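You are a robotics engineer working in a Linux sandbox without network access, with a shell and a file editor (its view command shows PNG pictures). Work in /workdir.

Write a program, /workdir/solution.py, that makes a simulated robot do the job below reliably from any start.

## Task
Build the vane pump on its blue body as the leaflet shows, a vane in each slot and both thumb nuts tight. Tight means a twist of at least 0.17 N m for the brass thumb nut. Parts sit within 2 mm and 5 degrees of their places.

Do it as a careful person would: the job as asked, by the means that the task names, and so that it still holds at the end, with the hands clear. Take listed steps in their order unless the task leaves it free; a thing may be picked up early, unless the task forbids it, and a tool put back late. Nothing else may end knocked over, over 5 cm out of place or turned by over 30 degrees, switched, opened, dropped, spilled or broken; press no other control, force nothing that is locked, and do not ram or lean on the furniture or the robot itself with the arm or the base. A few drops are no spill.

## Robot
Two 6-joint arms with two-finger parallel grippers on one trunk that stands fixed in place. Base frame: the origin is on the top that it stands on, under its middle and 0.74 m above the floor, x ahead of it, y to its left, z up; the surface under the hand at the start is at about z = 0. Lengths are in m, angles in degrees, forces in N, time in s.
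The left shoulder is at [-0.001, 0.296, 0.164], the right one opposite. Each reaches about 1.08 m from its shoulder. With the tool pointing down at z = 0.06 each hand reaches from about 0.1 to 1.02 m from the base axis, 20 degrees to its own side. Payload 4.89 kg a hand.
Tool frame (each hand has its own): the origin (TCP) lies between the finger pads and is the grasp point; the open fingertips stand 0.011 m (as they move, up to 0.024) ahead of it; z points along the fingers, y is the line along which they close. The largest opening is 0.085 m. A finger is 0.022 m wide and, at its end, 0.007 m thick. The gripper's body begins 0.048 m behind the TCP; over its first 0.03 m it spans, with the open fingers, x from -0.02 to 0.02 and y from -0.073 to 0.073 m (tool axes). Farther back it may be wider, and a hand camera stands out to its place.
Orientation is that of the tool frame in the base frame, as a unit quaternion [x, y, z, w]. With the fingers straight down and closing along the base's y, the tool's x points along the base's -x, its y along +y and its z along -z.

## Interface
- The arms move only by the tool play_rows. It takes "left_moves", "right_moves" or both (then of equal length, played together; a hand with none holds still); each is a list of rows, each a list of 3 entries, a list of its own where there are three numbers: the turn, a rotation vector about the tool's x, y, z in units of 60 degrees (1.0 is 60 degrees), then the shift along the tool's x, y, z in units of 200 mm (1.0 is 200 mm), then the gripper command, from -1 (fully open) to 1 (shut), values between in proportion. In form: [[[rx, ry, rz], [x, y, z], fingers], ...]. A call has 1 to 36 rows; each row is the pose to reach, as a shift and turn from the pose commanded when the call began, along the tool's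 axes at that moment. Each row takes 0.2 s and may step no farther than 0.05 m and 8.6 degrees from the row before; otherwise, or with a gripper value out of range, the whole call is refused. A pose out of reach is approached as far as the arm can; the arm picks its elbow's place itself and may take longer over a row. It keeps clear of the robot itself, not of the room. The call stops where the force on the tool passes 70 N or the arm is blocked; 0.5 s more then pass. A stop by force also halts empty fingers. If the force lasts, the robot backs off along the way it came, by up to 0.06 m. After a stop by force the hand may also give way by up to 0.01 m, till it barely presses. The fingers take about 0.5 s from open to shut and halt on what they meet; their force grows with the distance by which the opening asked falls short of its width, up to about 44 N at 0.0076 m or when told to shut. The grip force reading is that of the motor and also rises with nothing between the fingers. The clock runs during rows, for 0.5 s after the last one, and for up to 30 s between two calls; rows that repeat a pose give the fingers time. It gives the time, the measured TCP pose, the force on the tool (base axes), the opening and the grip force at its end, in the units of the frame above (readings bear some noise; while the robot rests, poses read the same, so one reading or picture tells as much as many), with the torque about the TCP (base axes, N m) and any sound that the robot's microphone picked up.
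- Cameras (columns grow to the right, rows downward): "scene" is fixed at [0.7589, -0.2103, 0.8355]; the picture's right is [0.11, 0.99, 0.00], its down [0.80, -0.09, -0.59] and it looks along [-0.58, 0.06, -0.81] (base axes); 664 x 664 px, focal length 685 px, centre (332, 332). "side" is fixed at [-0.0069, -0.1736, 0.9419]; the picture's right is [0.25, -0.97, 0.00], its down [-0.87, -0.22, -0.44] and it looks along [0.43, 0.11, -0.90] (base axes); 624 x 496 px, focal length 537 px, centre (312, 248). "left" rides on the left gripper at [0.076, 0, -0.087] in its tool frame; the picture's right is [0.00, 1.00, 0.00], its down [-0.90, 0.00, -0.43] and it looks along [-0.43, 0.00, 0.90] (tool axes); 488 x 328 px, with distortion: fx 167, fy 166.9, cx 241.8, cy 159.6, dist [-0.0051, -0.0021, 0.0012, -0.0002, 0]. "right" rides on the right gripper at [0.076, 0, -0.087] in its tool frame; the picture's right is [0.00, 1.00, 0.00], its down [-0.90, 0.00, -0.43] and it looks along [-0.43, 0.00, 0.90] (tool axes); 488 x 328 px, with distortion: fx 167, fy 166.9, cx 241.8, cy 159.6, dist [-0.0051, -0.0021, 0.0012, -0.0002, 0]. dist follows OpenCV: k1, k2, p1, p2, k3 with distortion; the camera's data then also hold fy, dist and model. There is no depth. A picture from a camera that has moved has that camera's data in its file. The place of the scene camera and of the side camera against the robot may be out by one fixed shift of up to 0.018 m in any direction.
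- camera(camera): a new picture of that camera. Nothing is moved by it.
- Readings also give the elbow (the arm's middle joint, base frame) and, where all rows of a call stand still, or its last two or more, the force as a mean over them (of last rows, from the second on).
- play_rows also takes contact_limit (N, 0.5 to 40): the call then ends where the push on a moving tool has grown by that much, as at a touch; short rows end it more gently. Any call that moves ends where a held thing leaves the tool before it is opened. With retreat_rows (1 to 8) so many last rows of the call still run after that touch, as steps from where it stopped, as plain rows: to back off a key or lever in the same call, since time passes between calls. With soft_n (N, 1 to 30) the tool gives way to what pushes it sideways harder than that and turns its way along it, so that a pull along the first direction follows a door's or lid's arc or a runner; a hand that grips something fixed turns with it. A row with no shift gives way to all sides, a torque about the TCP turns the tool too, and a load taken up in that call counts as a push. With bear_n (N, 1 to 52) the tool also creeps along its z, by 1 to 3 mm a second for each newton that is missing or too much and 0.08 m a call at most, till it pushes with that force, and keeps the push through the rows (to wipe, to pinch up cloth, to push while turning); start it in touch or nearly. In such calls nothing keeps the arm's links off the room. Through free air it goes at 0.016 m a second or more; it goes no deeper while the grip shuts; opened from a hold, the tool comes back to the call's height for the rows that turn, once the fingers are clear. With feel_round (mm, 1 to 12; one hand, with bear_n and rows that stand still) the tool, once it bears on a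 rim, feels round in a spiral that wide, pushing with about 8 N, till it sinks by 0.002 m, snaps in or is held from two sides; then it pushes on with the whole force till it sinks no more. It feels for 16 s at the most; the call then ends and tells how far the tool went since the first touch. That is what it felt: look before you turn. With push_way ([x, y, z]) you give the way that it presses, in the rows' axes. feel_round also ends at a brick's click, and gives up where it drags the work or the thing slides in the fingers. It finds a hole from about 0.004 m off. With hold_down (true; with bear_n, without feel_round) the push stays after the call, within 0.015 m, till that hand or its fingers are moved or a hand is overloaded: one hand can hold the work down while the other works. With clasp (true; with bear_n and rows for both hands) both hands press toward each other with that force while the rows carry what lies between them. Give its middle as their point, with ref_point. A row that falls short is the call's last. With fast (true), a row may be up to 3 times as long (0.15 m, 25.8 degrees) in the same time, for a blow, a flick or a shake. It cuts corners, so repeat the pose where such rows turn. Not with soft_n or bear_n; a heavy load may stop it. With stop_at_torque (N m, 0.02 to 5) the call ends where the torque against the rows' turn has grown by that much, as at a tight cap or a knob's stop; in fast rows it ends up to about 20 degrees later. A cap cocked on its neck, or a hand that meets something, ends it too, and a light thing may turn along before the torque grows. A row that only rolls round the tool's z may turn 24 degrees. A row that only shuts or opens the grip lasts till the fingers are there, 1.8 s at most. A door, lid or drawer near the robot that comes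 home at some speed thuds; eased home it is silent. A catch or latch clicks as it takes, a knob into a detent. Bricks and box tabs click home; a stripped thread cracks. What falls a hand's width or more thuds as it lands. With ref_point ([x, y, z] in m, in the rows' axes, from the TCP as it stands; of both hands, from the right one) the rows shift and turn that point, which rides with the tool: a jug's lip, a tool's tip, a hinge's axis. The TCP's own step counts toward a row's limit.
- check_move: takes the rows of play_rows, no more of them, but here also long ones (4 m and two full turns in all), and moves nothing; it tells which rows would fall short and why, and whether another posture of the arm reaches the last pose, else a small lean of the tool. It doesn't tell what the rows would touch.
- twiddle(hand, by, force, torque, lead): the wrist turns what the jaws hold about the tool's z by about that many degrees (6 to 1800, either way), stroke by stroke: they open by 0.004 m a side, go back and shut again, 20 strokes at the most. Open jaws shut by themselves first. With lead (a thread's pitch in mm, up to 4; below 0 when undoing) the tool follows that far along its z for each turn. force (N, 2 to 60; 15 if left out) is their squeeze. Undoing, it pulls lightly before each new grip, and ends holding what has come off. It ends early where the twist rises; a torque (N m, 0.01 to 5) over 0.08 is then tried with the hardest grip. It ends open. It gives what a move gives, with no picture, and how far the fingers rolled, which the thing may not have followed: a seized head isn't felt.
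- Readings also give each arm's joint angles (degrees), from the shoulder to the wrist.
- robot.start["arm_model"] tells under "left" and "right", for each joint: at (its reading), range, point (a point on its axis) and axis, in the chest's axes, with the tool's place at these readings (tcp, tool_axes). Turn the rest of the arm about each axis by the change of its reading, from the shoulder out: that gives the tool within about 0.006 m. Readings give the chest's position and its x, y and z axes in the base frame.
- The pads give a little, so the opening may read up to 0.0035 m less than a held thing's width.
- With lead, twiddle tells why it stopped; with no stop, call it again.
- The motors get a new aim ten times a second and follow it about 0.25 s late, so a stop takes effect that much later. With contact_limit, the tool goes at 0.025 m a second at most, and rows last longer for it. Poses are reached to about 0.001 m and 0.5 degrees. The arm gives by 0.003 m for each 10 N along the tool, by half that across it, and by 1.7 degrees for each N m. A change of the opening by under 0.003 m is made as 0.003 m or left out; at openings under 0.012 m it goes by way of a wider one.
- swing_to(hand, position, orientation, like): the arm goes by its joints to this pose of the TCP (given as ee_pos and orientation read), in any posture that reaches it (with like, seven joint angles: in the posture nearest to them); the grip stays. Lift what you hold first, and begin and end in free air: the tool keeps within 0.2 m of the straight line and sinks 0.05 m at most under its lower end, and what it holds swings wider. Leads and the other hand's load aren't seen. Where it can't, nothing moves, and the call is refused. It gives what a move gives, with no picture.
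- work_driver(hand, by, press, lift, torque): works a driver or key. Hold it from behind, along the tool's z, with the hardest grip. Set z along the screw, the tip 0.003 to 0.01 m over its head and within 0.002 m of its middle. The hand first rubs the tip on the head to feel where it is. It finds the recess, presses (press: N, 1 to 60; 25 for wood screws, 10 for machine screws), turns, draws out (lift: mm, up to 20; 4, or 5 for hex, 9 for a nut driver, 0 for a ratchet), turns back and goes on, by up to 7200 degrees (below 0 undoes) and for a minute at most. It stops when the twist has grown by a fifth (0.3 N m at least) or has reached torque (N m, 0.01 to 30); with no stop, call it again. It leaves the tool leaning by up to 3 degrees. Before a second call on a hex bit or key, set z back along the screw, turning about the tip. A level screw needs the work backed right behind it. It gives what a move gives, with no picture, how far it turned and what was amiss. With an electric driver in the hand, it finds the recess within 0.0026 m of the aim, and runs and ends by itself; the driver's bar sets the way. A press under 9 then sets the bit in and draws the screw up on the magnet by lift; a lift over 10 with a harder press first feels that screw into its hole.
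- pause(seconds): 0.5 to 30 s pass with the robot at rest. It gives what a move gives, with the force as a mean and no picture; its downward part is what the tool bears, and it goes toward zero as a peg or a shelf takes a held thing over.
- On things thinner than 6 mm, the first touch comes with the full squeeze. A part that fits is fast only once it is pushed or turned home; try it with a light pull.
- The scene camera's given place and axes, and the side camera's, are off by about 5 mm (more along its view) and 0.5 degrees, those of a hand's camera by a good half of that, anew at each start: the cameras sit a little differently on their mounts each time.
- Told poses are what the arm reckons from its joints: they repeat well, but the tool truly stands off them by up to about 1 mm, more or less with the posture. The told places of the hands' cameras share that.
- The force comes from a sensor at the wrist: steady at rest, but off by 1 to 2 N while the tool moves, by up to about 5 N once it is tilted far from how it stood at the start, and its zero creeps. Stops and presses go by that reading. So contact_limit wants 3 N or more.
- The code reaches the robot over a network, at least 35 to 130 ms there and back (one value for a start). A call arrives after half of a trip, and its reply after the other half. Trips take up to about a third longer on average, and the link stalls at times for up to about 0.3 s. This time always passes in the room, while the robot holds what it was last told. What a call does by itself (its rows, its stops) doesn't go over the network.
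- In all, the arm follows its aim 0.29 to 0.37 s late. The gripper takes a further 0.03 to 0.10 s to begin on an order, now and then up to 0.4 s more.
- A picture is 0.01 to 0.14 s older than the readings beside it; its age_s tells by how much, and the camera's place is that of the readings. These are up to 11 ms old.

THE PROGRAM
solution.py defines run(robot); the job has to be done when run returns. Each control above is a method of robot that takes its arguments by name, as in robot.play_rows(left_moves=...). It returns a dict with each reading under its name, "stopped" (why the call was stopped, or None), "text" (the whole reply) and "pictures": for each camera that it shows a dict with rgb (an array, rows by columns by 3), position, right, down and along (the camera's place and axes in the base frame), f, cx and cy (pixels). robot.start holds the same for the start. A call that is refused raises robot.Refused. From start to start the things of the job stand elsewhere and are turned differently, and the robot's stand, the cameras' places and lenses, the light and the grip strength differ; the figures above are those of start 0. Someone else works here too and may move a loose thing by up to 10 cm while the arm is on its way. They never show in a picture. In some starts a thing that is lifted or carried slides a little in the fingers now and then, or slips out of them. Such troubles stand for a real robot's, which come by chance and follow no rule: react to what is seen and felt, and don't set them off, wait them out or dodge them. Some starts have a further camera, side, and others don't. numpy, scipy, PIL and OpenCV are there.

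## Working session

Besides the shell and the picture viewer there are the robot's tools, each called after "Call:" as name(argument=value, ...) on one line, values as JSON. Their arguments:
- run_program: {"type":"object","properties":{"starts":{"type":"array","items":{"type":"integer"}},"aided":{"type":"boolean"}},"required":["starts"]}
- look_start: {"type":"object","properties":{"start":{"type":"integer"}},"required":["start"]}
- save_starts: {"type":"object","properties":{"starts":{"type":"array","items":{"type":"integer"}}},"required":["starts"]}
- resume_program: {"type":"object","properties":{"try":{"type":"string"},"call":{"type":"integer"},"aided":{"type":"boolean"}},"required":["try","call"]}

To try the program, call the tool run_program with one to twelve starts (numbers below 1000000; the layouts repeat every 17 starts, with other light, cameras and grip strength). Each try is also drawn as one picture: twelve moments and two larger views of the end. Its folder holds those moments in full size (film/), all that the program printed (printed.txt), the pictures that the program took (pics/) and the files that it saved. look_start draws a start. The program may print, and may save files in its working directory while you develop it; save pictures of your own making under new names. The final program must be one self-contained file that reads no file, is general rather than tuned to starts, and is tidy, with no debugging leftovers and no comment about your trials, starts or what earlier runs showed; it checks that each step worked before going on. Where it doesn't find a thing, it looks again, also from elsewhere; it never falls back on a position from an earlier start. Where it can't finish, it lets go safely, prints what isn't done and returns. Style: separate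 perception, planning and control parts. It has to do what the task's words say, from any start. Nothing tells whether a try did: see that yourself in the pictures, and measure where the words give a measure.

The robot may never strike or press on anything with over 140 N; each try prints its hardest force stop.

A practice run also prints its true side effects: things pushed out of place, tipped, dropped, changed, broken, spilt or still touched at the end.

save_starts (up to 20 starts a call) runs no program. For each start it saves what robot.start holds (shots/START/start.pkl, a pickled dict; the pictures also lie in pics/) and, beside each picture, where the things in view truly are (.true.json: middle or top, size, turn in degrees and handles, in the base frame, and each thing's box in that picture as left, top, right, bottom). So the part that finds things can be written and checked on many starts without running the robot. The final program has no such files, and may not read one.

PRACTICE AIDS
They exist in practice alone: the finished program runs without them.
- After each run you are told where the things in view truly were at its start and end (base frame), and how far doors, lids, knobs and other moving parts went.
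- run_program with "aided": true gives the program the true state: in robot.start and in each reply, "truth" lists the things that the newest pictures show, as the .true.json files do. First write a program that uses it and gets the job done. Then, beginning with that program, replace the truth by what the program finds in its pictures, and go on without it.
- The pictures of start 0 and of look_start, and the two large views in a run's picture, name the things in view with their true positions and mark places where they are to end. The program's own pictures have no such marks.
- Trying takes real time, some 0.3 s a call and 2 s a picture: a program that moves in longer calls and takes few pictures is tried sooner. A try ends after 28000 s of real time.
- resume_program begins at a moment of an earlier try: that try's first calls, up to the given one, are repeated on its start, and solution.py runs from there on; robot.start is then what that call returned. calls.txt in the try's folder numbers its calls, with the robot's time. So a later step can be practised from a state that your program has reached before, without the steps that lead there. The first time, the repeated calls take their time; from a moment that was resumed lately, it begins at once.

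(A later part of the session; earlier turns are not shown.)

```bash
cd /workdir/dev && sed -n 351,700p p5_job.py; sed -n 50,58p p4_planning.py
```

```text
    def holds(self):
        return self.plan is not None and -3.6 < self.hand.opening - self.plan.width < 2.5

    def first_possible(self, place, plans_of):
        """The first of either hand's plans for a part at this pose that the arm can carry out, or None."""
        for hand in self.bench.ready_hands():
            for plan in itertools.islice(plans_of(hand), 60):
                self.bench.use(hand)
                if within_reach(plan, place):
                    dev("  plan", hand.side, "grasp", show(plan.grasp @ DOWN), "w", plan.width, "goal", show(plan.goal), "drop", plan.drop, "leans", round(lean_of(place @ plan.grasp)), round(lean_of(plan.goal @ plan.grasp)))  # DEV
                    return plan
        return None

    # ---- taking and letting go

    def grip(self, part, plan):
        """Shuts the fingers on a part; returns False, with an empty hand, if it is the other end of the shaft."""
        hand, kind = self.hand, part.kind
        self.part = part
        hand.set_opening(plan.opening)
        hand.travel(at_height(part.place @ plan.grasp, LOOK_HEIGHT + 4), TRAVEL_HEIGHT)
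        if part.standing:
            views = [hand.look()]
            self.scout.locate(part, views)
            close = shifted(part.place @ plan.grasp, z=kind.solid.height - kind.grip_height + 8)
            if close[2, 3] < LOOK_HEIGHT - 14:
                if hand.feel(close, limit=7):
                    raise Trouble(f"something is in the way above the {kind.name}")
                self.scout.locate(part, views + [hand.look()])
        tool = hand.unturned(part.place @ plan.grasp, np.array([0, 0, fingertips(plan.width)]))
        over = at_height(tool, min(tool[2, 3] + 25, hand.aim[2, 3] - 4))
        if hand.feel(at_height(tool, hand.aim[2, 3] - 4), over, tool, limit=6):
            say(hand, f"touched {place_of(hand.tool) - place_of(tool)}")  # DEV
            if hand.tool[2, 3] > tool[2, 3] + 2:
                raise Trouble(f"the fingers met something beside the {kind.name}")
            hand.rise(1.0)
        self.plan = plan
        hand.set_opening(0)
        say(hand, "shut")  # DEV
        if not self.holds():
            raise Trouble(f"the {kind.name} isn't between the fingers")
        if kind is SHAFTS and plan.width < 15 and (hand.opening > THICK_END) != (plan.width > THICK_END):
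            self.let_go()
            part.place, part.slot = SHAFT.flipped(part.place), None
            return False
        return True

    def lift(self, part, plan):
        hand = self.hand
        way_out = part.place[:3, 2] if 3 < tilt_of(part.place) < 20 else ORIGIN[:3, 2]
        part.trail.clear()
        part.lose()
        if hand.feel(shifted(hand.aim, *(16 * way_out)), limit=14):
            raise Trouble(f"the {part.kind.name} is stuck")
        hand.rise_to(plan.carrying_height)

    def recheck_grasp(self, plan, spread):
        """Looks at how a part sits in the fingers. Of a thin one they leave too little in sight."""
        kind = plan.kind
        if not self.holds():
            raise Trouble(f"the {kind.name} has slipped out")
        if not kind.thin:
            view = self.hand.look()
            grip = pose(z=kind.grip_height, yaw=tool_yaw(plan.grasp))
            spread = spread[:5] + (spread[5] * bool(kind.symmetry),)
            fit = fit_pose([(kind.solid, inverse(grip))], plan.held @ grip, [view], spread, self.bench.things(self.part))
            dev("  in hand", view.index, show(inverse(plan.held @ grip) @ fit.pose), round(fit.score, 2), round(fit.seen), true_note(kind, plan.held))  # DEV
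            if fit.score > 0.35:
                plan.grasp = grip @ inverse(fit.pose) @ view.tool
        else:  # DEV
            self.hand.look()  # DEV
            dev("  in hand", self.hand.view.index, true_note(kind, plan.held))  # DEV

    def let_go(self):
        hand, plan, self.plan = self.hand, self.plan, None
        if plan:
            hand.set_opening(plan.opening)
            say(hand, "opened")  # DEV
        hand.rise_to(max(LOOK_HEIGHT + 4, hand.aim[2, 3] + 28 * bool(plan)), step=15)

    def set_down(self, goal, margin=14.0):
        """Lowers the held part by feel, from this margin above its goal, and lets go."""
        hand, plan = self.hand, self.plan
        tool = goal @ plan.grasp
        if apart(tool, hand.aim) > 10 or abs(lean_of(tool) - lean_of(hand.aim)) > 5:
            hand.travel(shifted(tool, z=margin + 30), plan.carrying_height + margin - 14)
        hand.feel(at_height(tool, min(hand.aim[2, 3], tool[2, 3] + 4)), limit=4) or hand.push(shifted(tool, z=-4), 3)
        say(hand, f"set down {show(inverse(goal) @ plan.held)}")  # DEV
        if not self.holds():
            raise Trouble(f"the {plan.kind.name} has slipped out")
        self.part.place = plan.kind.righted(goal)
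        self.let_go()

    def straighten(self, part, slot):
        """Shuts the fingers where a rod that leans in its hole should stand; returns whether a hand had room."""
        bench = self.bench
        leaning, upright = part.place, bench.holder @ slot
        plan = self.first_possible(upright, lambda hand: straightenings(hand, part.kind, leaning, upright, bench.things(part)))
        if plan is None:
            return False
        hand, tool = plan.hand, upright @ plan.grasp
        hand.set_opening(plan.opening)
        hand.travel(at_height(tool, LOOK_HEIGHT + 4), TRAVEL_HEIGHT)
        if hand.feel(tool, limit=5):
            raise Trouble(f"the fingers met something beside the {part.kind.name}")
        for opening in np.linspace(plan.opening, part.kind.width + 1.5, 6)[1:]:
            hand.set_opening(opening)
        hand.set_opening(plan.opening)
        self.let_go()
        part.place = upright
        part.lose()
        self.scout.take_stock(spot_of(upright))
        return True

    def relocate(self, part, clear_way=True):
        """Brings a part to a free spot, upright if one grasp allows that. What is in its way is moved first."""
        bench, kind = self.bench, part.kind
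        things = bench.things(part)
        spots = free_spots(bench.bodies, bench.body, kind.solid, part.place, things)
        spots = [spot for spot in spots if apart(spot, transform(part.place, kind.solid.middle)) > 40][:8]
        for obstacles in (things, bench.things(*bench.parts))[:1 + clear_way]:
            grips = {hand: pinches(hand, kind, part.place, obstacles) for hand in bench.bodies}
            dev("  pinches", {hand.side: len(g) for hand, g in grips.items()}, "spots", len(spots))  # DEV
            for tilt in (0, 90, 180)[:1 + round(tilt_of(part.place) / 90)]:
                plan = self.first_possible(part.place, lambda hand: relocations(hand, kind, grips[hand], tilt, spots, things))
                if plan is None:
                    continue
                for other in bench.parts:
                    if other is not part and other.place is not None and clearance(
                            part.place @ plan.grasp, plan.opening, [(other.kind.solid, other.place)]) <= 0.4:
                        return self.relocate(other, clear_way=False)
                if self.grip(part, plan):
                    self.lift(part, plan)
                    self.set_down(plan.goal)
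                    self.scout.take_stock(transform(plan.goal, kind.solid.middle)[:2])
                return None
        raise Trouble(f"the {kind.name} is out of reach")

    def free_hand(self):
        """Sets down what the hand still holds, where it was taken or on a free spot, and lifts the hand clear."""
        bench, hand, part, plan = self.bench, self.hand, self.part, self.plan
        if plan and part.place is None:
            hand.settle()
            part.trail = list(np.linspace(spot_of(plan.held), part.trail[-1], 9))
            if self.holds() and apart(plan.held, part.last_place) > 10:
                hand.rise_to(plan.carrying_height + 20)
                things = bench.things()
                spots = free_spots(bench.bodies, bench.body, plan.kind.solid, hand.aim, things)[:8]
                hold = pose(yaw=tool_yaw(plan.grasp))
                plans = (other for tilt in (0, 90, 180)
                         for other in settings_down(hand, plan.kind, hold, plan.width, plan.grasp, tilt, spots, things))
                goal = next((other.goal for other in plans if hand.reaches(other.goal @ plan.grasp)), part.last_place)
                self.set_down(goal, 34)
            elif self.holds():
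                self.set_down(part.last_place)
        self.let_go()

    # ---- seating

    def plan_fitting(self, step, part):
        bench = self.bench
        for leans in ((0,), (-8, 8, -16, 16))[:1 + (part.kind is not NUTS)] if part.standing else ():
            plan = self.first_possible(part.place, lambda hand: fittings(
                hand, part.kind, part.place, bench.bodies[hand] @ step.seat, bench.things(part), leans))
            if plan:
                return plan
        return None

    def insert(self, step, plan):
        """Brings the held part over its seat and lowers it till the pump guides it."""
        hand, kind, bottom = self.hand, step.kind, plan.goal[2, 3]

        def tool(height, turn=0.0):
            return hand.unturned(at_height(plan.goal @ pose(yaw=turn), height) @ plan.grasp, place_of(inverse(plan.grasp)))

        def guided():
            return plan.held[2, 3] <= step.guided

        above = tool(CLEAR_HEIGHT - 5)
        hand.move(at_height(above, hand.aim[2, 3]), above)
        for turn in (0, 15, -15, 30, 8, -8, 22, -22) if kind is ROTORS else (0, 0):
            if hand.feel(tool(step.entry + 7, turn), limit=6):
                raise Trouble(f"the {kind.name} met something above its seat")
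            self.recheck_grasp(plan, (3, 0.3, 3, 0.5, 4, 3))
            touched = hand.feel(tool(step.entry + 2, turn), limit=6)
            dev("  before entry", touched, show(inverse(plan.goal) @ plan.held))  # DEV
            if kind is DOWELS:
                hand.push(tool(step.entry - 4), 5)
            elif not touched:
                hand.feel(tool(step.entry + 1, turn), tool(bottom + (plan.drop or -2), turn), limit=6, step=3)
            say(hand, f"inserted foot {show(inverse(plan.goal) @ plan.held)}")  # DEV
            if not guided():
                hand.bear(10, soft_n=1)
                say(hand, f"borne foot {show(inverse(plan.goal) @ plan.held)}")  # DEV
            if not guided():
                hand.bear(12, feel_round=3)
                say(hand, f"felt round foot {show(inverse(plan.goal) @ plan.held)}")  # DEV
            if guided() and self.holds():
                if kind is DOWELS:
                    hand.push(tool(bottom + 3), 28)
                if turn:
                    hand.feel(tool(bottom + plan.drop), limit=10)
                return
            hand.rise(step.entry + 7 - plan.held[2, 3], step=6)
        raise Trouble(f"the {kind.name} doesn't go in")

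    def tighten(self):
        """Runs a nut down, then tries it with the hardest grip and reads the twist."""
        hand = self.hand
        for _ in range(7):
            if hand.screw(1800, THREAD_PITCH, NUT_TORQUE):
                say(hand, "screwed")  # DEV
                hand.settle()
                rest, twist = hand.moment[2], 0.0
                hand.set_opening(0)
                for _ in range(10):
                    hand.play([hand.aim @ pose(yaw=1.5)] * 5)
                    twist = max(twist, hand.moment[2] - rest)
                    say(hand, f"tried {hand.moment[2] - rest:.2f}")  # DEV
                    if twist > NUT_TRIED:
                        break
                if twist > NUT_TIGHT:
                    return
        raise Trouble("the thumb nut doesn't get tight")

    def press_home(self, step, part):
        """Sets the shut fingertips on a part and presses; it is home if they come down to the height of its top."""
        bench = self.bench
        for hand in bench.ready_hands():
            bench.use(hand)
            tool = plan_touch(hand, transform(bench.body @ step.seat, step.spot), bench.things())
            if tool is None:
                continue
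            hand.set_opening(0)
            hand.travel(at_height(tool, LOOK_HEIGHT + 4), LOOK_HEIGHT + 4)
            tool = hand.unturned(tool, np.array([0, 0, fingertips(0)]))
            hand.feel(shifted(tool, z=15 if step.kind is DOWELS else 4), limit=5)
            for force in (50, 60) if step.kind is DOWELS else (8, 20):
                proud = hand.push(shifted(tool, z=-4), force) - 4
                say(hand, f"pressed, proud {proud:.2f}")  # DEV
                if proud < HOME_WITHIN:
                    break
            hand.rise_to(LOOK_HEIGHT + 4)
            if not -2.8 < proud < HOME_WITHIN:
                part.place = shifted(part.place, z=proud)
                raise Trouble(f"the top of the {step.name} is felt {proud:+.1f} mm from its height")
            return
        raise Trouble(f"the {step.name} can't be reached to press it home")

    def inspect(self, step, part):
        """Makes sure by eye that a part is in its seat."""
        self.hand.set_opening(FULL_OPENING)
        spread = tuple(min(s, limit) for s, limit in zip(step.kind.spread, (0.5, 0.5, 0, 0, 0, 3)))
        fit = fit_pose([(step.kind.solid, ORIGIN)], part.place, [self.hand.look()], spread, self.bench.things(part), NARROW)
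        dev("  inspected", self.hand.view.index, show(inverse(part.place) @ fit.pose), round(fit.score, 2), round(fit.seen), true_note(step.kind, part.place))  # DEV
        if not step.kind.thin and fit.score < 0.35:
            raise Trouble(f"the {step.name} isn't seen in its seat")

    def advance(self, step, part):
        """Does the next thing that a part needs; returns whether it is then fitted."""
        bench, kind = self.bench, part.kind
        self.part = part
        if part.place is None:
            self.scout.search(part)
        hole = None if part.standing else bench.hole_of(part)
        if hole is not None and self.straighten(part, hole):
            return False
        plan = self.plan_fitting(step, part)
        if plan is None:
            self.relocate(part)
            return False
        if not self.grip(part, plan):
            return False
        if not (kind is NUTS and apart(part.place, plan.goal) < 3):
            plan.grasp = centred(kind, inverse(part.place) @ self.hand.tool)
            self.recheck_grasp(plan, (1, 0.3, 0, 0, 0, 2))
            self.lift(part, plan)
            self.insert(step, plan)
        part.place = plan.goal
        seated = inverse(bench.body) @ plan.goal
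        if kind is NUTS:
            self.tighten()
        self.let_go()
        self.press_home(step, part)
        self.inspect(step, part)
        bench.parts.remove(part)
        bench.fitted[step] = seated
        return True

    def recover(self):
        """After a mishap: frees the hand and looks at how things lie round the part."""
        part = self.part
        part.mishaps += 1
        if part.place is not None:
            part.failed_at.append(transform(part.place, part.kind.solid.middle))
        self.free_hand()
        part.lose()
        self.scout.take_stock(part.trail[0] if part.trail else spot_of(self.hand.tool))

    def fit(self, step):
        upset = False
        for _ in range(ATTEMPTS):
            dev("==", step.name, "recover" * upset)  # DEV
            try:
                if upset:
                    self.recover()
                    upset = False
                if self.advance(step, self.bench.next_part(step.kind)):
                    return
            except Trouble as trouble:
                print(f"{step.name}: {trouble}.")
                say(self.hand, f"TROUBLE {trouble}")  # DEV
                upset = True
        raise Hopeless(f"the {step.name} couldn't be fitted")

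    def withdraw(self):
        """Leaves the hand empty and well above the work."""
        for _ in range(3):
            try:
                self.free_hand()
                return self.hand.rise_to(260)
            except Trouble as trouble:
                print(f"Withdrawing: {trouble}.")


def run(robot):
    robot = _Spy(robot)  # DEV
    bench = Bench(robot)
    scout = Scout(bench)
    fitter = Fitter(bench, scout)
    try:
        scout.survey()
        for step in STEPS:
            fitter.fit(step)
        print("The pump is built and both thumb nuts are tight.")
    except (Hopeless, Trouble) as reason:
        print(f"Stopped: {reason}. Not done: {', '.join(step.name for step in STEPS if step not in bench.fitted)}.")
    except Exception:  # DEV
        print(traceback.format_exc())  # DEV
    finally:
        save_log()  # DEV
        fitter.withdraw()
RING_YAWS = (155, 335, 72.5, 252.5, 145, 325, 165, 345)
DOWELS = Kind("dowel", DOWEL, 7.8, 34.0, 0, ROUND, ((UPRIGHT, 0), (ON_SIDE, 180)),
              (((24, 32, 16, 40, 8), 7.8, ()),), two_ended=True)
SHAFTS = Kind("shaft", SHAFT, 12.0, 76.0, 60, GUIDED, ((UPRIGHT, 60), (UPSIDE_DOWN, 60), (ON_SIDE, 360)),
              (((45,), 16.5, ()), ((74, 86), 12.0, ()), ((16,), 13.8, ())))
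RINGS = Kind("cam ring", RING, 80.0, 12.0, 360, FLAT, ((UPRIGHT, 360),), (((20,), 80.0, RING_YAWS),), RING_YAWS)
ROTORS = Kind("rotor", ROTOR, 53.4, 18.0, 60, FLAT, ((UPRIGHT, 60), (ON_SIDE, 180)),
              (((20, 6), 53.4, ()),), ALL_ROUND[1::2], two_ended=True, drop=16)
VANES = Kind("vane", VANE, 4.9, 16.0, 180, GUIDED, ((UPRIGHT, 180), (ON_FACE, 180), (ON_SIDE, 180)),
```

```bash
cd /workdir/dev && cat p2_vision.py
```

```text
# ====================================================================================== PERCEPTION

def twisted(frame, step):
    """The frame shifted and turned along its own axes by a step of three shifts (mm) and three turns (rad)."""
    change = np.eye(4)
    change[:3, :3] = Rotation.from_rotvec(step[3:]).as_matrix()
    change[:3, 3] = step[:3]
    return frame @ change


class Mount:
    """Where a hand's camera sits on the tool: as told, and as calibration has corrected it."""

    TOLD = pose(76.35, 0, -86.6) @ pose(pitch=-25.5) @ pose(yaw=90)
    SPREAD = np.r_[[3.0] * 3, np.radians([0.35] * 3)]

    def __init__(self):
        self.reset()

    def reset(self):
        self.error = np.zeros(6)
        self.calibrated = False


class View:
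    """One picture with its camera."""

    def __init__(self, picture, mount=None, opening=None):
        self.told = np.eye(4)
        u, _, vt = np.linalg.svd(np.c_[picture["right"], picture["down"], picture["along"]])
        self.told[:3, :3] = u @ vt
        self.told[:3, 3] = np.array(picture["position"]) * 1000
        self.focal = np.array([picture["f"], picture.get("fy", picture["f"])])
        self.centre = np.array([picture["cx"], picture["cy"]])
        self.distortion = np.array(picture.get("dist", np.zeros(5)), float)
        self.mount, self.opening = mount or Mount(), opening
        self.tool = self.told @ inverse(Mount.TOLD)
        self.rgb = picture["rgb"]
        self.image = cv2.GaussianBlur(self.rgb.astype(np.float32), (0, 0), 0.6)
        slopes = np.linalg.norm(self.image[:, 1:] - self.image[:, :-1], axis=-1)
        self.grain = max(1.5, float(np.median(slopes)))
        self._free = {}

    @property
    def camera(self):
        return twisted(self.told, self.mount.error)

    @property
    def eye(self):
        return place_of(self.camera)

    def pixels(self, local):
        x, y = (local[..., k] / np.maximum(local[..., 2], 1.0) for k in (0, 1))
        k1, k2, p1, p2, k3 = self.distortion
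        r2 = np.minimum(x * x + y * y, 5.0)
        radial = 1 + r2 * (k1 + r2 * (k2 + r2 * k3))
        return self.centre + self.focal * np.stack([x * radial + 2 * p1 * x * y + p2 * (r2 + 2 * x * x),
                                                    y * radial + p1 * (r2 + 2 * y * y) + 2 * p2 * x * y], -1)

    def project(self, points):
        return self.pixels(transform(inverse(self.camera), points))

    @property
    def middle(self):
        """The spot on the bench in the middle of what the camera sees past the fingers."""
        ray = self.camera[:3, :3] @ [0, -0.3, 1]
        return (self.eye - ray * self.eye[2] / min(ray[2], -0.5))[:2]

    def free(self):
        """The mask of the pixels that show the room and not the picture's border or the hand itself."""
        known = self.mount.calibrated
        if known not in self._free:
            covered = np.zeros(self.rgb.shape[:2], np.uint8)
            if self.opening is not None:
                for hull in gripper_hulls(self.opening):
                    corners = self.project(transform(self.tool, hull)).astype(np.float32)
                    cv2.fillConvexPoly(covered, np.round(cv2.convexHull(corners)).astype(np.int32), 1)
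            covered[[0, -1]] = covered[:, [0, -1]] = 1
            self._free[known] = cv2.dilate(covered, np.ones((3, 3), np.uint8), iterations=2 if known else 7) == 0
        return self._free[known]

    def without(self, things):
        """The same view, blind to the edges of these (solid, pose) pairs."""
        free, rows = self.free().astype(np.uint8), visible_edges(things, ORIGIN, self, faint=True)
        for one, other in zip(*(np.round(self.project(rows[:, :3] + side * rows[:, 3:6])).astype(int).tolist()
                                for side in (-1.8, 1.8))):
            cv2.line(free, one, other, 0, 2)
        view = copy.copy(self)
        view._free = {self.mount.calibrated: free > 0}
        return view

    def shows(self, uv):
        height, width = self.rgb.shape[:2]
        column, row = (np.clip(np.round(uv[..., k]), 0, size - 1).astype(int) for k, size in enumerate((width, height)))
        return self.free()[row, column]

    def colours(self, uv, interpolation=cv2.INTER_LINEAR):
        uv = np.asarray(uv, np.float32)
        return cv2.remap(self.image, uv[..., 0], uv[..., 1], interpolation, borderMode=cv2.BORDER_REPLICATE)

    def tones(self, uv):
        """Rows of warmth and lightness for these spots, against those of the wood that fills most of the picture."""
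        spots, whole = (np.c_[(rgb[:, 0] - rgb[:, 2]) / (rgb.sum(1) + 15), rgb.sum(1)]
                        for rgb in (self.colours(uv[None])[0], self.image[self.free()][::20]))
        warmth, lightness = np.percentile(whole, 65, axis=0)
        return (spots - [warmth, 0]) / [1, lightness]

    def nearest_edges(self, uv, normals, reach):
        """Along each normal, the offset and the strength of the clearest edge within reach (pixels)."""
        offsets = np.arange(-reach - 1, reach + 1.01, 0.25)
        line = uv[:, None] + offsets[:, None] * normals[:, None]
        beside = 0.7 * left_of(normals)[:, None]
        one, other = (self.colours(line + side * beside, cv2.INTER_CUBIC) for side in (1, -1))
        profile, offsets = (one + other) / 2, offsets[2:-2]
        slope = np.linalg.norm(profile[:, 4:] - profile[:, :-4], axis=-1)
        askew = np.linalg.norm(one - other, axis=-1)[:, 2:-2] / 1.4
        peaks = (slope[:, 1:-1] >= slope[:, :-2]) & (slope[:, 1:-1] >= slope[:, 2:]) & (slope > 1.5 * askew)[:, 1:-1]
        merit = np.sqrt(slope[:, 1:-1]) * peaks * np.exp(-0.5 * (offsets[1:-1] / reach) ** 2)
        rows, best = np.arange(len(uv)), merit.argmax(1) + 1
        before, at, after = (slope[rows, best + k] for k in (-1, 0, 1))
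        fine = np.clip(0.5 * (before - after) / np.minimum(before - 2 * at + after, -1e-6), -1, 1)
        return offsets[best] + 0.25 * fine, at * peaks[rows, best - 1]


@dataclass
class Fit:
    """A pose with the share of the model's edges that the pictures bear out, and how many were in sight."""
    pose: np.ndarray
    score: float
    seen: float


def visible_edges(pieces, frame, view, others=(), faint=False):
    """The edges of a group of (solid, pose in the frame) that a view shows, as rows in that frame."""
    eye = transform(inverse(frame), view.eye)
    blockers = list(pieces) + [(solid, inverse(frame) @ place) for solid, place in others]
    found = []
    for index, (solid, place) in enumerate(pieces):
        rows = solid.look(frame @ place).edges(transform(inverse(place), eye), faint)
        rows[:, :3], rows[:, 3:6] = transform(place, rows[:, :3]), rows[:, 3:6] @ place[:3, :3].T
        rows = rows[view.shows(view.project(transform(frame, rows[:, :3])))]
        for other, (blocker, at) in enumerate(blockers):
            if other != index and len(rows):
                back, margin = inverse(at), -0.15 if other < len(pieces) else 1.0
                rows = rows[~blocker.hides(transform(back, rows[:, :3]), transform(back, eye), margin)]
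        found.append(rows)
    return np.vstack(found)


def match_edges(rows, frame, view, reach):
    """For each edge point: its distance from the picture's edge, its weight, and that distance's
    change with the frame's own six motions and with those of the camera."""
    relative = inverse(view.camera) @ frame
    local = transform(relative, rows[:, :3])
    uv = view.pixels(local)
    along = view.pixels(local + 0.1 * rows[:, 3:6] @ relative[:3, :3].T) - uv
    stretch = np.maximum(np.linalg.norm(along, axis=1), 1e-9)
    normals = left_of(along) / stretch[:, None]
    offset, strength = view.nearest_edges(uv, normals, reach)
    scaled = normals * view.focal / local[:, 2:]
    gradient = np.c_[scaled, -(scaled * local[:, :2]).sum(1) / local[:, 2]]
    own = gradient @ relative[:3, :3]
    weight = rows[:, 6] * np.minimum(1, stretch * 10 * local[:, 2] / view.focal[0])
    clarity = np.clip((strength / view.grain - 1.5) / 5, 0, 1)
    return (offset, weight, clarity, np.c_[own, np.cross(rows[:, :3], own)], -np.c_[gradient, np.cross(local, gradient)])


FLAT = (10.0, 10.0, 0, 0, 0, 10.0)
ROUND = (10.0, 10.0, 0, 0, 0, 0)
GUIDED = (10.0, 10.0, 0, 0, 0, 2.0)
TUMBLED = (10.0, 10.0, 5.0, 15.0, 15.0, 10.0)
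NEARLY = (0.3, 0.3, 0.15, 0.7, 0.7, 0.7)
WIDE, NARROW = (4, 3, 2, 1.5, 1.2, 1.2), (2, 1.5, 1.2, 1.2)


def fit_pose(pieces, frame, views, spread=FLAT, others=(), reaches=WIDE, calibrate=False):
    """Moves the frame until the model's edges lie on those of the pictures.

    spread tells how far the frame may be off along and about its own axes; 0 holds that motion fixed.
    With calibrate, the mount of the views' camera is fitted along with it.
    """
    mount = views[0].mount
    sigma = np.r_[spread[:3], np.radians(spread[3:]), Mount.SPREAD * calibrate]
    free = sigma > 0
    moved = np.zeros(6)
    for count, reach in enumerate(reaches + (1.2,)):
        if count % 3 == 0:
            edges = [(visible_edges(pieces, frame, view, others), view) for view in views]
        matches = [match_edges(rows, frame, view, reach) for rows, view in edges if len(rows)]
        if not matches:
            return Fit(frame, 0.0, 0.0)
        offset, weight, clarity, by_frame, by_camera = (np.concatenate(part) for part in zip(*matches))
        if count == len(reaches):
            break
        jacobian = np.c_[by_frame, by_camera][:, free]
        stiffness, away, step = 1 / sigma[free] ** 2, np.r_[moved, mount.error][free], np.zeros(free.sum())
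        for _ in range(4):
            trust = weight * clarity / (1 + ((offset - jacobian @ step) / max(0.35, reach / 3)) ** 2)
            step = np.linalg.solve((jacobian.T * trust) @ jacobian + np.diag(stiffness),
                                   (jacobian.T * trust) @ offset - stiffness * away)
        full = np.zeros(12)
        full[free] = step
        frame, moved, mount.error = twisted(frame, full[:6]), moved + full[:6], mount.error + full[6:]
    agreement = np.minimum(1, 2.5 * clarity) * np.exp(-0.5 * (offset / 0.6) ** 2)
    return Fit(frame, float(weight @ agreement / weight.sum()), float(weight.sum()))


def direction_field(view, xs, ys, height):
    """The picture laid out on a level plane, as edge directions (doubled angles), and the mask of what is seen."""
    grid = np.stack([*np.meshgrid(xs, ys), np.full((len(ys), len(xs)), height)], -1)
    uv = view.project(grid)
    seen = view.shows(uv)
    flat = view.colours(uv)
    gradient = cv2.Sobel(flat, cv2.CV_32F, 1, 0) / 8 + 1j * cv2.Sobel(flat, cv2.CV_32F, 0, 1) / 8
    density = np.maximum(*(np.linalg.norm(np.gradient(uv, axis=k), axis=-1) for k in (0, 1)))
    floor = (3.0 * view.grain * np.minimum(density, 1.5)) ** 2
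    return (gradient ** 2).sum(-1) / ((abs(gradient) ** 2).sum(-1) + floor) * seen, seen


def rims_from_above(pieces):
    """The level edges of a group of solids on the bench, seen from high above."""
    rows = []
    for solid, place in pieces:
        own = solid.look(place).edges(transform(inverse(place), [0, 0, 3000.0]))
        rows.append(np.c_[transform(place, own[:, :3]), own[:, 3:6] @ place[:3, :3].T, own[:, 6]])
    rows = np.vstack(rows)
    return rows[(abs(rows[:, 5]) < 0.5) & (rows[:, 2] > 1.0)]


def merit_maps(pieces, views, centre, half):
    """For a group of solids on the bench within a square: the grid's xs and ys, and a function of the group's yaw
    that tells for each cell how well the directions of its edges match those in the pictures."""
    rows = rims_from_above(pieces)
    radius = np.linalg.norm(rows[:, :2], axis=1).max()
    cell = float(np.clip(1.1 * views[0].eye[2] / views[0].focal[0], 0.9, 2.0))
    size = fft.next_fast_len(int(2 * (half + radius) / cell))
    xs, ys = (centre[k] + (np.arange(size) - size // 2) * cell for k in (0, 1))
    inside = np.outer(abs(ys - centre[1]) <= half, abs(xs - centre[0]) <= half)
    levels = np.round(rows[:, 2] / 4)
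    spectra = {}
    for level in np.unique(levels):
        fields, seen = zip(*(direction_field(view, xs, ys, rows[levels == level, 2].mean()) for view in views))
        directions = np.sum(fields, 0) / np.maximum(np.sum(seen, 0), len(views) / 2)
        blurred = cv2.GaussianBlur(np.dstack([directions.real, directions.imag]).astype(np.float32), (0, 0), 0.7)
        spectra[level] = fft.fft2(blurred[..., 0] + 1j * blurred[..., 1])

    def merits(yaw):
        turn = np.exp(1j * np.radians(yaw))
        spots = (rows[:, 0] + 1j * rows[:, 1]) * turn / cell
        normals = 1j * (rows[:, 3] + 1j * rows[:, 4]) * turn
        total = 0
        for level, spectrum in spectra.items():
            template, own = np.zeros((size, size), np.complex64), levels == level
            np.add.at(template, (np.round(spots.imag[own]).astype(int), np.round(spots.real[own]).astype(int)),
                      (normals ** 2 * rows[:, 6])[own])
            total = total + spectrum * np.conj(fft.fft2(template))
        return np.where(inside, fft.ifft2(total).real / rows[:, 6].sum(), -1.0)

    return xs, ys, merits


def search_poses(pieces, views, centre, half, yaws, count, sectors=1):
    """For each sector of the yaws, a list of the likeliest poses within a square, each with its merit."""
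    xs, ys, merits = merit_maps(pieces, views, centre, half)
    spacing = max(8.0, np.linalg.norm(rims_from_above(pieces)[:, :2], axis=1).max() / 3)
    lists = []
    for sector in np.array_split(yaws, sectors):
        best, best_yaw = np.full((len(ys), len(xs)), -1.0), np.zeros((len(ys), len(xs)))
        for yaw in sector:
            merit = merits(yaw)
            best_yaw[merit > best], best = yaw, np.maximum(best, merit)
        lists.append([])
        for _ in range(count):
            row, column = np.unravel_index(best.argmax(), best.shape)
            lists[-1].append((float(best[row, column]), pose(xs[column], ys[row], 0, best_yaw[row, column])))
            best[np.hypot(xs - xs[column], (ys - ys[row])[:, None]) < spacing] = -1
    return lists


def search_yaws(pieces, period):
    reach = max(np.linalg.norm(transform(place, solid.points)[:, :2], axis=1).max() for solid, place in pieces)
    return np.arange(0, period, np.clip(300 / reach, 4, 12)) if period else [0]


def covers(solid, place, spot):
    """Whether a solid takes up this spot on the bench."""
    local = transform(inverse(place), [place_of(spot) + [0, 0, 3]])
    return min(solid.distance(local)[0], length(local[0, :2]) - 5) < 3


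def distinct(fits, spacing):
    """The fits that lie at least this far from all that come before them."""
    return [fit for n, fit in enumerate(fits) if all(apart(fit.pose, better.pose) > spacing for better in fits[:n])]


def find_poses(pieces, views, period, spread=FLAT, others=(), count=3):
    """Fits of a group of solids that looks the same after a turn by period, the best first and no two alike."""
    yaws = search_yaws(pieces, period)
    outline = rims_from_above(pieces)[:, 6].sum()
    guesses = [(merit, guess, view) for view in views
               for merit, guess in search_poses(pieces, [view], view.middle, 0.9 * view.eye[2], yaws, count)[0]
               if not any(covers(solid, place, guess) for solid, place in others)]
    fits = []
    for _, guess, view in sorted(guesses, key=lambda found: -found[0])[:6 * count]:
        fit = fit_pose(pieces, guess, [view], spread, others)
        fits.append(Fit(fit.pose, fit.score * min(1.0, fit.seen / (0.8 * outline)), fit.seen))
    return distinct(best_first(fits), 18)


def fit_part(solid, place, views, spread, others, reaches=WIDE):
    """Fits one part in any attitude; spread holds for level axes through its middle."""
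    frame = pose(*transform(place, solid.middle))
    fit = fit_pose([(solid, inverse(frame) @ place)], frame, views, spread, others, reaches)
    return Fit(fit.pose @ inverse(frame) @ place, fit.score, fit.seen)


def gap_to(solid, place, others):
    """How far a part stays from the other things; below zero, how deep it lies inside them."""
    points = transform(place, np.vstack([solid.points, solid.core[::7]]))
    return min((other.distance(transform(inverse(at), points)).min() for other, at in others if apart(at, place) < 250),
               default=np.inf)


def gap_below(solid, place, others):
    """How far a part floats above the bench and the other things."""
    return min(transform(place, solid.points)[:, 2].min(), gap_to(solid, place, others))


def colours_on(solid, place, views, others):
    """Rows of warmth and lightness from all that the pictures show of a part's upper side."""
    tones = [np.zeros((0, 2))]
    for view in views:
        points = transform(place, solid.look(place).upper_side(place))
        points = points[view.shows(view.project(points))]
        for other, at in others:
            if len(points):
                points = points[~other.hides(transform(inverse(at), points), transform(inverse(at), view.eye), 0)]
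        if len(points):
            tones.append(view.tones(view.project(points)))
    return np.vstack(tones)


def is_brass(warmth, lightness):
    return (warmth > 0.05) | (lightness > 1.3) & (warmth > -0.02)


def colour_share(solid, place, views, others):
    """How much of a part's upper side has its colour: brass is yellower than wood, and all else is greyer."""
    warmth, lightness = colours_on(solid, place, views, others).T
    matches = is_brass(warmth, lightness) if solid is NUT else warmth < -0.05
    if solid in (VANE, RING):
        matches &= lightness < 0.85
    elif solid.look(place) is not solid:
        matches &= lightness > 0.85
    return float(matches.mean()) if len(matches) else 0.0


def stands_out(solid, place, views, others):
    """How clearly the colour changes beyond both ends of a part that lies, as it doesn't along an edge or a seam."""
    if abs(place[2, 2]) > 0.8:
        return 1.0
    own, *beyond = (colours_on(solid, place @ pose(z=end * solid.height), views, others) for end in (0, -1, 1))
    changes = [length((np.median(tones, 0) - np.median(own, 0)) / [0.08, 0.3]) if len(tones) and len(own) else 0.8
               for tones in beyond]
    return float(np.minimum(changes, 1.0).mean())


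def evidence(solid, place, views, others, blinded=None):
    """How well the pictures bear out a part at this pose, by its edges and its colour.

    With views that are blinded to the other things, edges that those explain count for nothing.
    """
    whole = fit_pose([(solid, ORIGIN)], place, views, FLAT, others, ())
    own = fit_pose([(solid, ORIGIN)], place, blinded, FLAT, others, ()) if blinded else whole
    edges = own.score * min(1.0, own.seen / max(0.7 * whole.seen, 15 * len(views)))
    colour = min(1.0, 0.2 + 1.3 * colour_share(solid, place, views, others))
    return Fit(place, edges * colour * stands_out(solid, place, views, others), whole.seen)


def nut_poses(attitudes, place, views):
    """The poses at which a nut rests in the middle of the brass near this pose. Its gleam alone misleads."""
    middle, level = transform(place, NUT.middle), transform(place, NUT.points)[:, 2].min()
    patch = np.array([(x, y, 0) for x in range(-20, 21, 2) for y in range(-20, 21, 2) if np.hypot(x, y) <= 20])
    for _ in range(3):
        brass = np.mean([is_brass(*view.tones(view.project(middle + patch)).T) for view in views], 0) ** 2
        middle = middle + brass @ patch / max(brass.sum(), 1.0)
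    return [pose(*middle[:2], level, yaw) @ NUT.resting(turn) for turn, period in attitudes
            for yaw in range(0, period or 1, 20)]


def best_first(fits):
    return sorted(fits, key=lambda fit: -fit.score)


def resting_fits(solid, attitudes, views, areas, others, is_plausible=lambda place: True, guesses=()):
    """Fits of a part that may lie anyhow, the best first: within areas, each a centre, a half width and a height,
    or near one of the guessed poses."""
    blinded = [view.without(others) for view in views]

    def judged(places, *spreads, penalty=0.0):
        for spread in spreads:
            places = [fit_part(solid, place, views, spread, others).pose for place in places]
        fits = [evidence(solid, place, views, others, blinded) for place in places]
        return best_first(Fit(fit.pose, fit.score - penalty, fit.seen) for fit in fits)

    def may_be(place):
        return (is_plausible(place) and abs(gap_below(solid, place, others)) < 8
                and colour_share(solid, place, views, others) > 0.2)

    found = []
    for (turn, period), (centre, half, level) in itertools.product(attitudes, areas):
        pieces = [(solid, shifted(solid.resting(turn), z=level))]
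        sectors = max(1, period // 90)
        for frames in search_poses(pieces, blinded, centre, half, search_yaws(pieces, period), 14, sectors):
            found += itertools.islice(filter(may_be, (frame @ pieces[0][1] for _, frame in frames)), 2 + 2 // sectors)
    fits = judged(found, FLAT)
    if solid is NUT:
        fits = judged([place for fit in distinct(fits, 25)[:3] for place in nut_poses(attitudes, fit.pose, views)], FLAT)
    guessed = [fit.pose for fit in judged(guesses)[:3]]
    fits += judged([fit.pose for fit in fits[:6]] + guessed, TUMBLED, TUMBLED, penalty=0.05) + judged(guessed, NEARLY)
    return best_first(fit for fit in fits if abs(gap_below(solid, fit.pose, others)) < 2)
```

```bash
cd /workdir/dev && cat v.sh pin.py data.py devlog.py e9.py t7.py | head -330; ls /workdir; ls /workdir/runs 2>/dev/null | tail -20
```

```text
#!/bin/bash
# usage: v.sh run [from-pattern] [to-pattern]
cat /workdir/runs/$1/dev.txt | grep -v "^\[{" | grep -v "  push " | sed 's/: p=.* F=/ F=/; s/array//g; s/np.float64//g; s/ M=\[[^]]*\]//; s/  */ /g; s/\[ /[/g; s/ \]/]/g' | cut -c1-${W:-170} | if [ -n "$2" ]; then sed -n "/$2/,/${3:-zzzz}/p"; else cat; fi
import re,glob,os,sys
for f in sorted(glob.glob('/workdir/runs/0[3-9]*_start*/dev.txt')):
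    if len(sys.argv)>2 and not re.search(sys.argv[2],f): continue
    L=open(f).read().split('\n'); step=''; pin=False
    for i,l in enumerate(L):
        if l.startswith('=='): step=l.split()[1]
        if 'pinches' in l: pin=True
        if l.startswith('  plan') and pin:
            pin=False
            if step!=sys.argv[1]: continue
            out=[]
            for k,m in enumerate(L[i+1:i+40]):
                if m.startswith(('==','  stock')): break
                r=re.search(r'(touched|shut|set down|TROUBLE [^:]*)(.*?): p=\[(.*?)\].*F=\[(.*?)\].* w=(\S+)',m)
                if r: out.append(f"{r[1][-22:]} z={r[3].split()[2]} Fz={r[4].split()[2]} w={r[5]}" if r[1] in('shut','touched') else r[1][-22:] +(' dz='+r[2].split(']')[0].split()[-1] if r[1]=='set down' else '')+ (' STOP' if 'passed its' in m else ''))
            after=''
            for m in L[i+2+k:i+2+k+16]:
                if m.startswith('=='): break
                r=re.search(r'check '+sys.argv[1]+r' \[.*?\] (\S+)',m)
                if r and sys.argv[1]!='vane': after+=' chk '+r[1]
                r=re.search(r'fits '+sys.argv[1]+r'.* (T .*)',m)
                if r: after+=' '+r[1]; break
            print(f.split('/')[-2][2:],re.sub(r' +',' ',re.sub(r'goal \[.*?(\S+) *\] \[.*?\] drop \S+',r'goalz \1',l[7:])).replace('grasp ',''),'|','; '.join(out),after)
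import sys, pickle, glob, cv2, numpy as np
sys.path.insert(0, '/workdir/dev')
def load(run):
    L = pickle.load(open(f'/workdir/runs/{run}/log.pkl', 'rb'))
    for e in L:
        if e['pic']['rgb'].ndim < 3: e['pic']['rgb'] = cv2.imdecode(e['pic']['rgb'], 1)
    return L
SURVEY = {0: '018_start0', **{s: f'019_start{s}' for s in range(1, 9)}, **{s: f'020_start{s}' for s in range(9, 17)}}


# ---- development only
import pickle, time as _time, traceback
LOG = []
TRUTH = [None]
_note = Hand.note
def _logged_note(self, reply):
    self.last_text = reply.get("text", "")
    return _note(self, reply)
Hand.note = _logged_note
def log_picture(side, r, opening, mount):
    pic = dict(r["pictures"][side])
    pic["rgb"] = cv2.imencode(".png", pic["rgb"])[1]
    LOG.append(dict(side=side, pic=pic, opening=opening, mount=None if mount is None else mount.error.copy(),
                    calibrated=mount is not None and mount.calibrated, truth=r.get("truth"), notes=[], time=r.get("time_s")))
    TRUTH[0] = r.get("truth")
class _Spy:
    def __init__(self, robot):
        self._robot, self.hands = robot, {}
    def __getattr__(self, name):
        return getattr(self._robot, name)
    def camera(self, camera):
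        r = self._robot.camera(camera=camera)
        hand = self.hands.get(camera)
        log_picture(camera, r, hand.opening if hand else None, hand.mount if hand else None)
        return r
_init = Hand.__init__
def _logged_init(self, robot, side):
    robot.hands[side] = self
    _init(self, robot, side)
Hand.__init__ = _logged_init
_vinit = View.__init__
def _logged_vinit(self, *a, **k):
    _vinit(self, *a, **k)
    self.index = len(LOG) - 1
View.__init__ = _logged_vinit
DEV = open("dev.txt", "w")
def dev(*a):
    print(*a, file=DEV, flush=True)
def say(hand, what):
    r = hand.reply
    extra = [l for l in r.get("text", "").split("\n") if not l.startswith(("left_", "right_", "chest", "time", "left joints", "right joints"))]
    dev(f"{r['time_s']:7.1f} {hand.side[0]} {what}: p={place_of(hand.tool).round(2)} yaw={tool_yaw(hand.tool):.2f} F={hand.force} M={hand.moment} w={hand.opening:.1f} g={r[hand.side + '_finger_force']}", [e[:200] for e in extra] or "")
def show(frame):
    return f"{place_of(frame).round(2)} {Rotation.from_matrix(frame[:3,:3]).as_euler('ZYX', degrees=True).round(2)}"
def save_log():
    pickle.dump(LOG, open("log.pkl", "wb"))
np.set_printoptions(suppress=True, linewidth=200)
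NAMES = {"dowel": "pump dowel", "shaft": "hex drive shaft", "cam ring": "black cam ring", "rotor": "slotted rotor", "vane": "carbon vane", "cover": "pump cover", "thumb nut": "brass thumb nut"}
def true_note(kind, place):
    things = [t for t in TRUTH[0] or [] if t["name"] == NAMES[kind.name]]
    if not things: return "T-"
    mid = transform(place, [0, 2.75 if kind.name in ("cam ring", "cover") else 0, kind.solid.height / 2])
    t = min(things, key=lambda t: length(np.array(t["centre"]) * 1000 - mid))
    return f"T d={(np.array(t['centre']) * 1000 - mid).round(1)} yaw={wrapped(t['yaw'] - yaw_of(place), kind.symmetry or 1):.0f} tilt={t['tilt']}"
def true_all(kind):
    return "T " + str([(np.round(np.array(t["centre"]) * 1000).astype(int).tolist(), t["tilt"]) for t in TRUTH[0] or [] if t["name"] == NAMES[kind.name] and (t["tilt"] > 2 or kind is not VANES)])


_lift = Fitter.lift
DROPS = {}
def _dropping_lift(self, part, plan):
    hand = self.hand
    rng = DROPS.setdefault("rng", np.random.default_rng(int(abs(self.bench.body[0, 3] * 1000 + self.bench.body[1, 3] * 77))))
    todo = DROPS.setdefault("todo", ["dowel 1", "dowel 2", "shaft", "vane 1", "vane 3", "vane 5", "thumb nut 1", ["cam ring", "rotor", "cover"][rng.integers(3)]])
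    name = STEPS[len(self.bench.fitted)].name
    if name in todo and part.standing:
        todo.remove(name)
        part.trail.clear()
        part.lose()
        hand.feel(shifted(hand.aim, z=10), limit=14)
        height = rng.uniform(3, 105 if part.kind is not SHAFTS else 75)
        poses = hand.between(hand.aim, shifted(hand.aim, *rng.uniform(-2, 2, 2), height) @ pose(pitch=rng.uniform(-5, 5)), 25, 7)
        poses += poses[-1:]
        rows = hand.rows(poses)
        for row in rows[hand.side + "_moves"][-2:]: row[2] = -0.3 if part.kind.thin else -1
        hand.note(hand.robot.play_rows(**rows)); hand.follow(poses[-1])
        hand.asked_opening = 50
        hand.set_opening(FULL_OPENING)
        hand.rise_to(plan.carrying_height)
        hand.set_opening(0)
        dev("DROPPED", name, round(height))
        raise Trouble("injected drop")
    return _lift(self, part, plan)
Fitter.lift = _dropping_lift
from t4 import *
import lib
KIND={k.name:k for k in (DOWELS,SHAFTS,RINGS,ROTORS,VANES,COVERS,NUTS)}
class Fake(Hand):
    def __init__(s,side):
        s.side=side; s.outward=1 if side=='left' else -1; s.base=np.array([60.,420*s.outward]); s.aim=s.upright(300,0,150)
    def reaches(s,*st):
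        return all(map(s.may_reach,st)) and all(map(s.keeps_off_room,s.way(st,60,20))) and all(245<length(s.wrist(t))<905 for t in st)
H=[Fake('right'),Fake('left')]
def reloc(kind,place,things,fixed,body):
    spots=free_spots(H,body,kind.solid,place,things)[:8]
    for n,obst in enumerate((things,fixed)):
        grips={h:pinches(h,kind,place,obst) for h in H}
        for tilt in (0,90,180):
            for h in H:
                for plan in itertools.islice(relocations(h,kind,grips[h],tilt,spots,things),60):
                    if within_reach(plan,place): return plan,n,tilt,[len(g) for g in grips.values()],len(spots)
    return None,n,None,[len(g) for g in grips.values()],len(spots)
def desc(r,place):
    plan,n,tilt,g,s=r
    if not plan: return f'NONE {g} {s}'
    pad=transform(plan.grasp,[0,0,fingertips(plan.width)])
    return f"{plan.hand.side} blockers={n} tilt={tilt} grips={g} spots={s} w={plan.width} tip={pad.round()} leans {lean_of(place@plan.grasp):.0f}{'u' if (place@plan.grasp)[2,0]>0 else 'd'}/{lean_of(plan.goal@plan.grasp):.0f} goal={place_of(plan.goal).round()}"
if __name__=='__main__':
  for run in sys.argv[1:]:
    for k,place,others in pickle.load(open(f'/tmp/lying_{run}.pkl','rb')):
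        S={**SOL,'body':BODY,'holder':HOLDER}; things=[(S[n],p) for n,p in others]
        t0=time.time(); r=reloc(KIND[k],place,things,things[:2],things[0][1])
        print(run[4:],k,transform(place,SOL[k].middle).round(),round(tilt_of(place)),desc(r,place),f'{time.time()-t0:.1f}s',flush=True)
        if r[0] and r[2]:
            g=r[0].goal; print('     then',desc(reloc(KIND[k],g,things,things[:2],things[0][1]),g))
dev
pics
runs
shots
solution.py
start0
031_start3
031_start5
031_start6
031_start7
032_start17
032_start20
032_start22
032_start23
032_start28
032_start29
032_start30
032_start31
033_start32
033_start33
033_start34
033_start35
033_start36
033_start38
033_start40
033_start46
```

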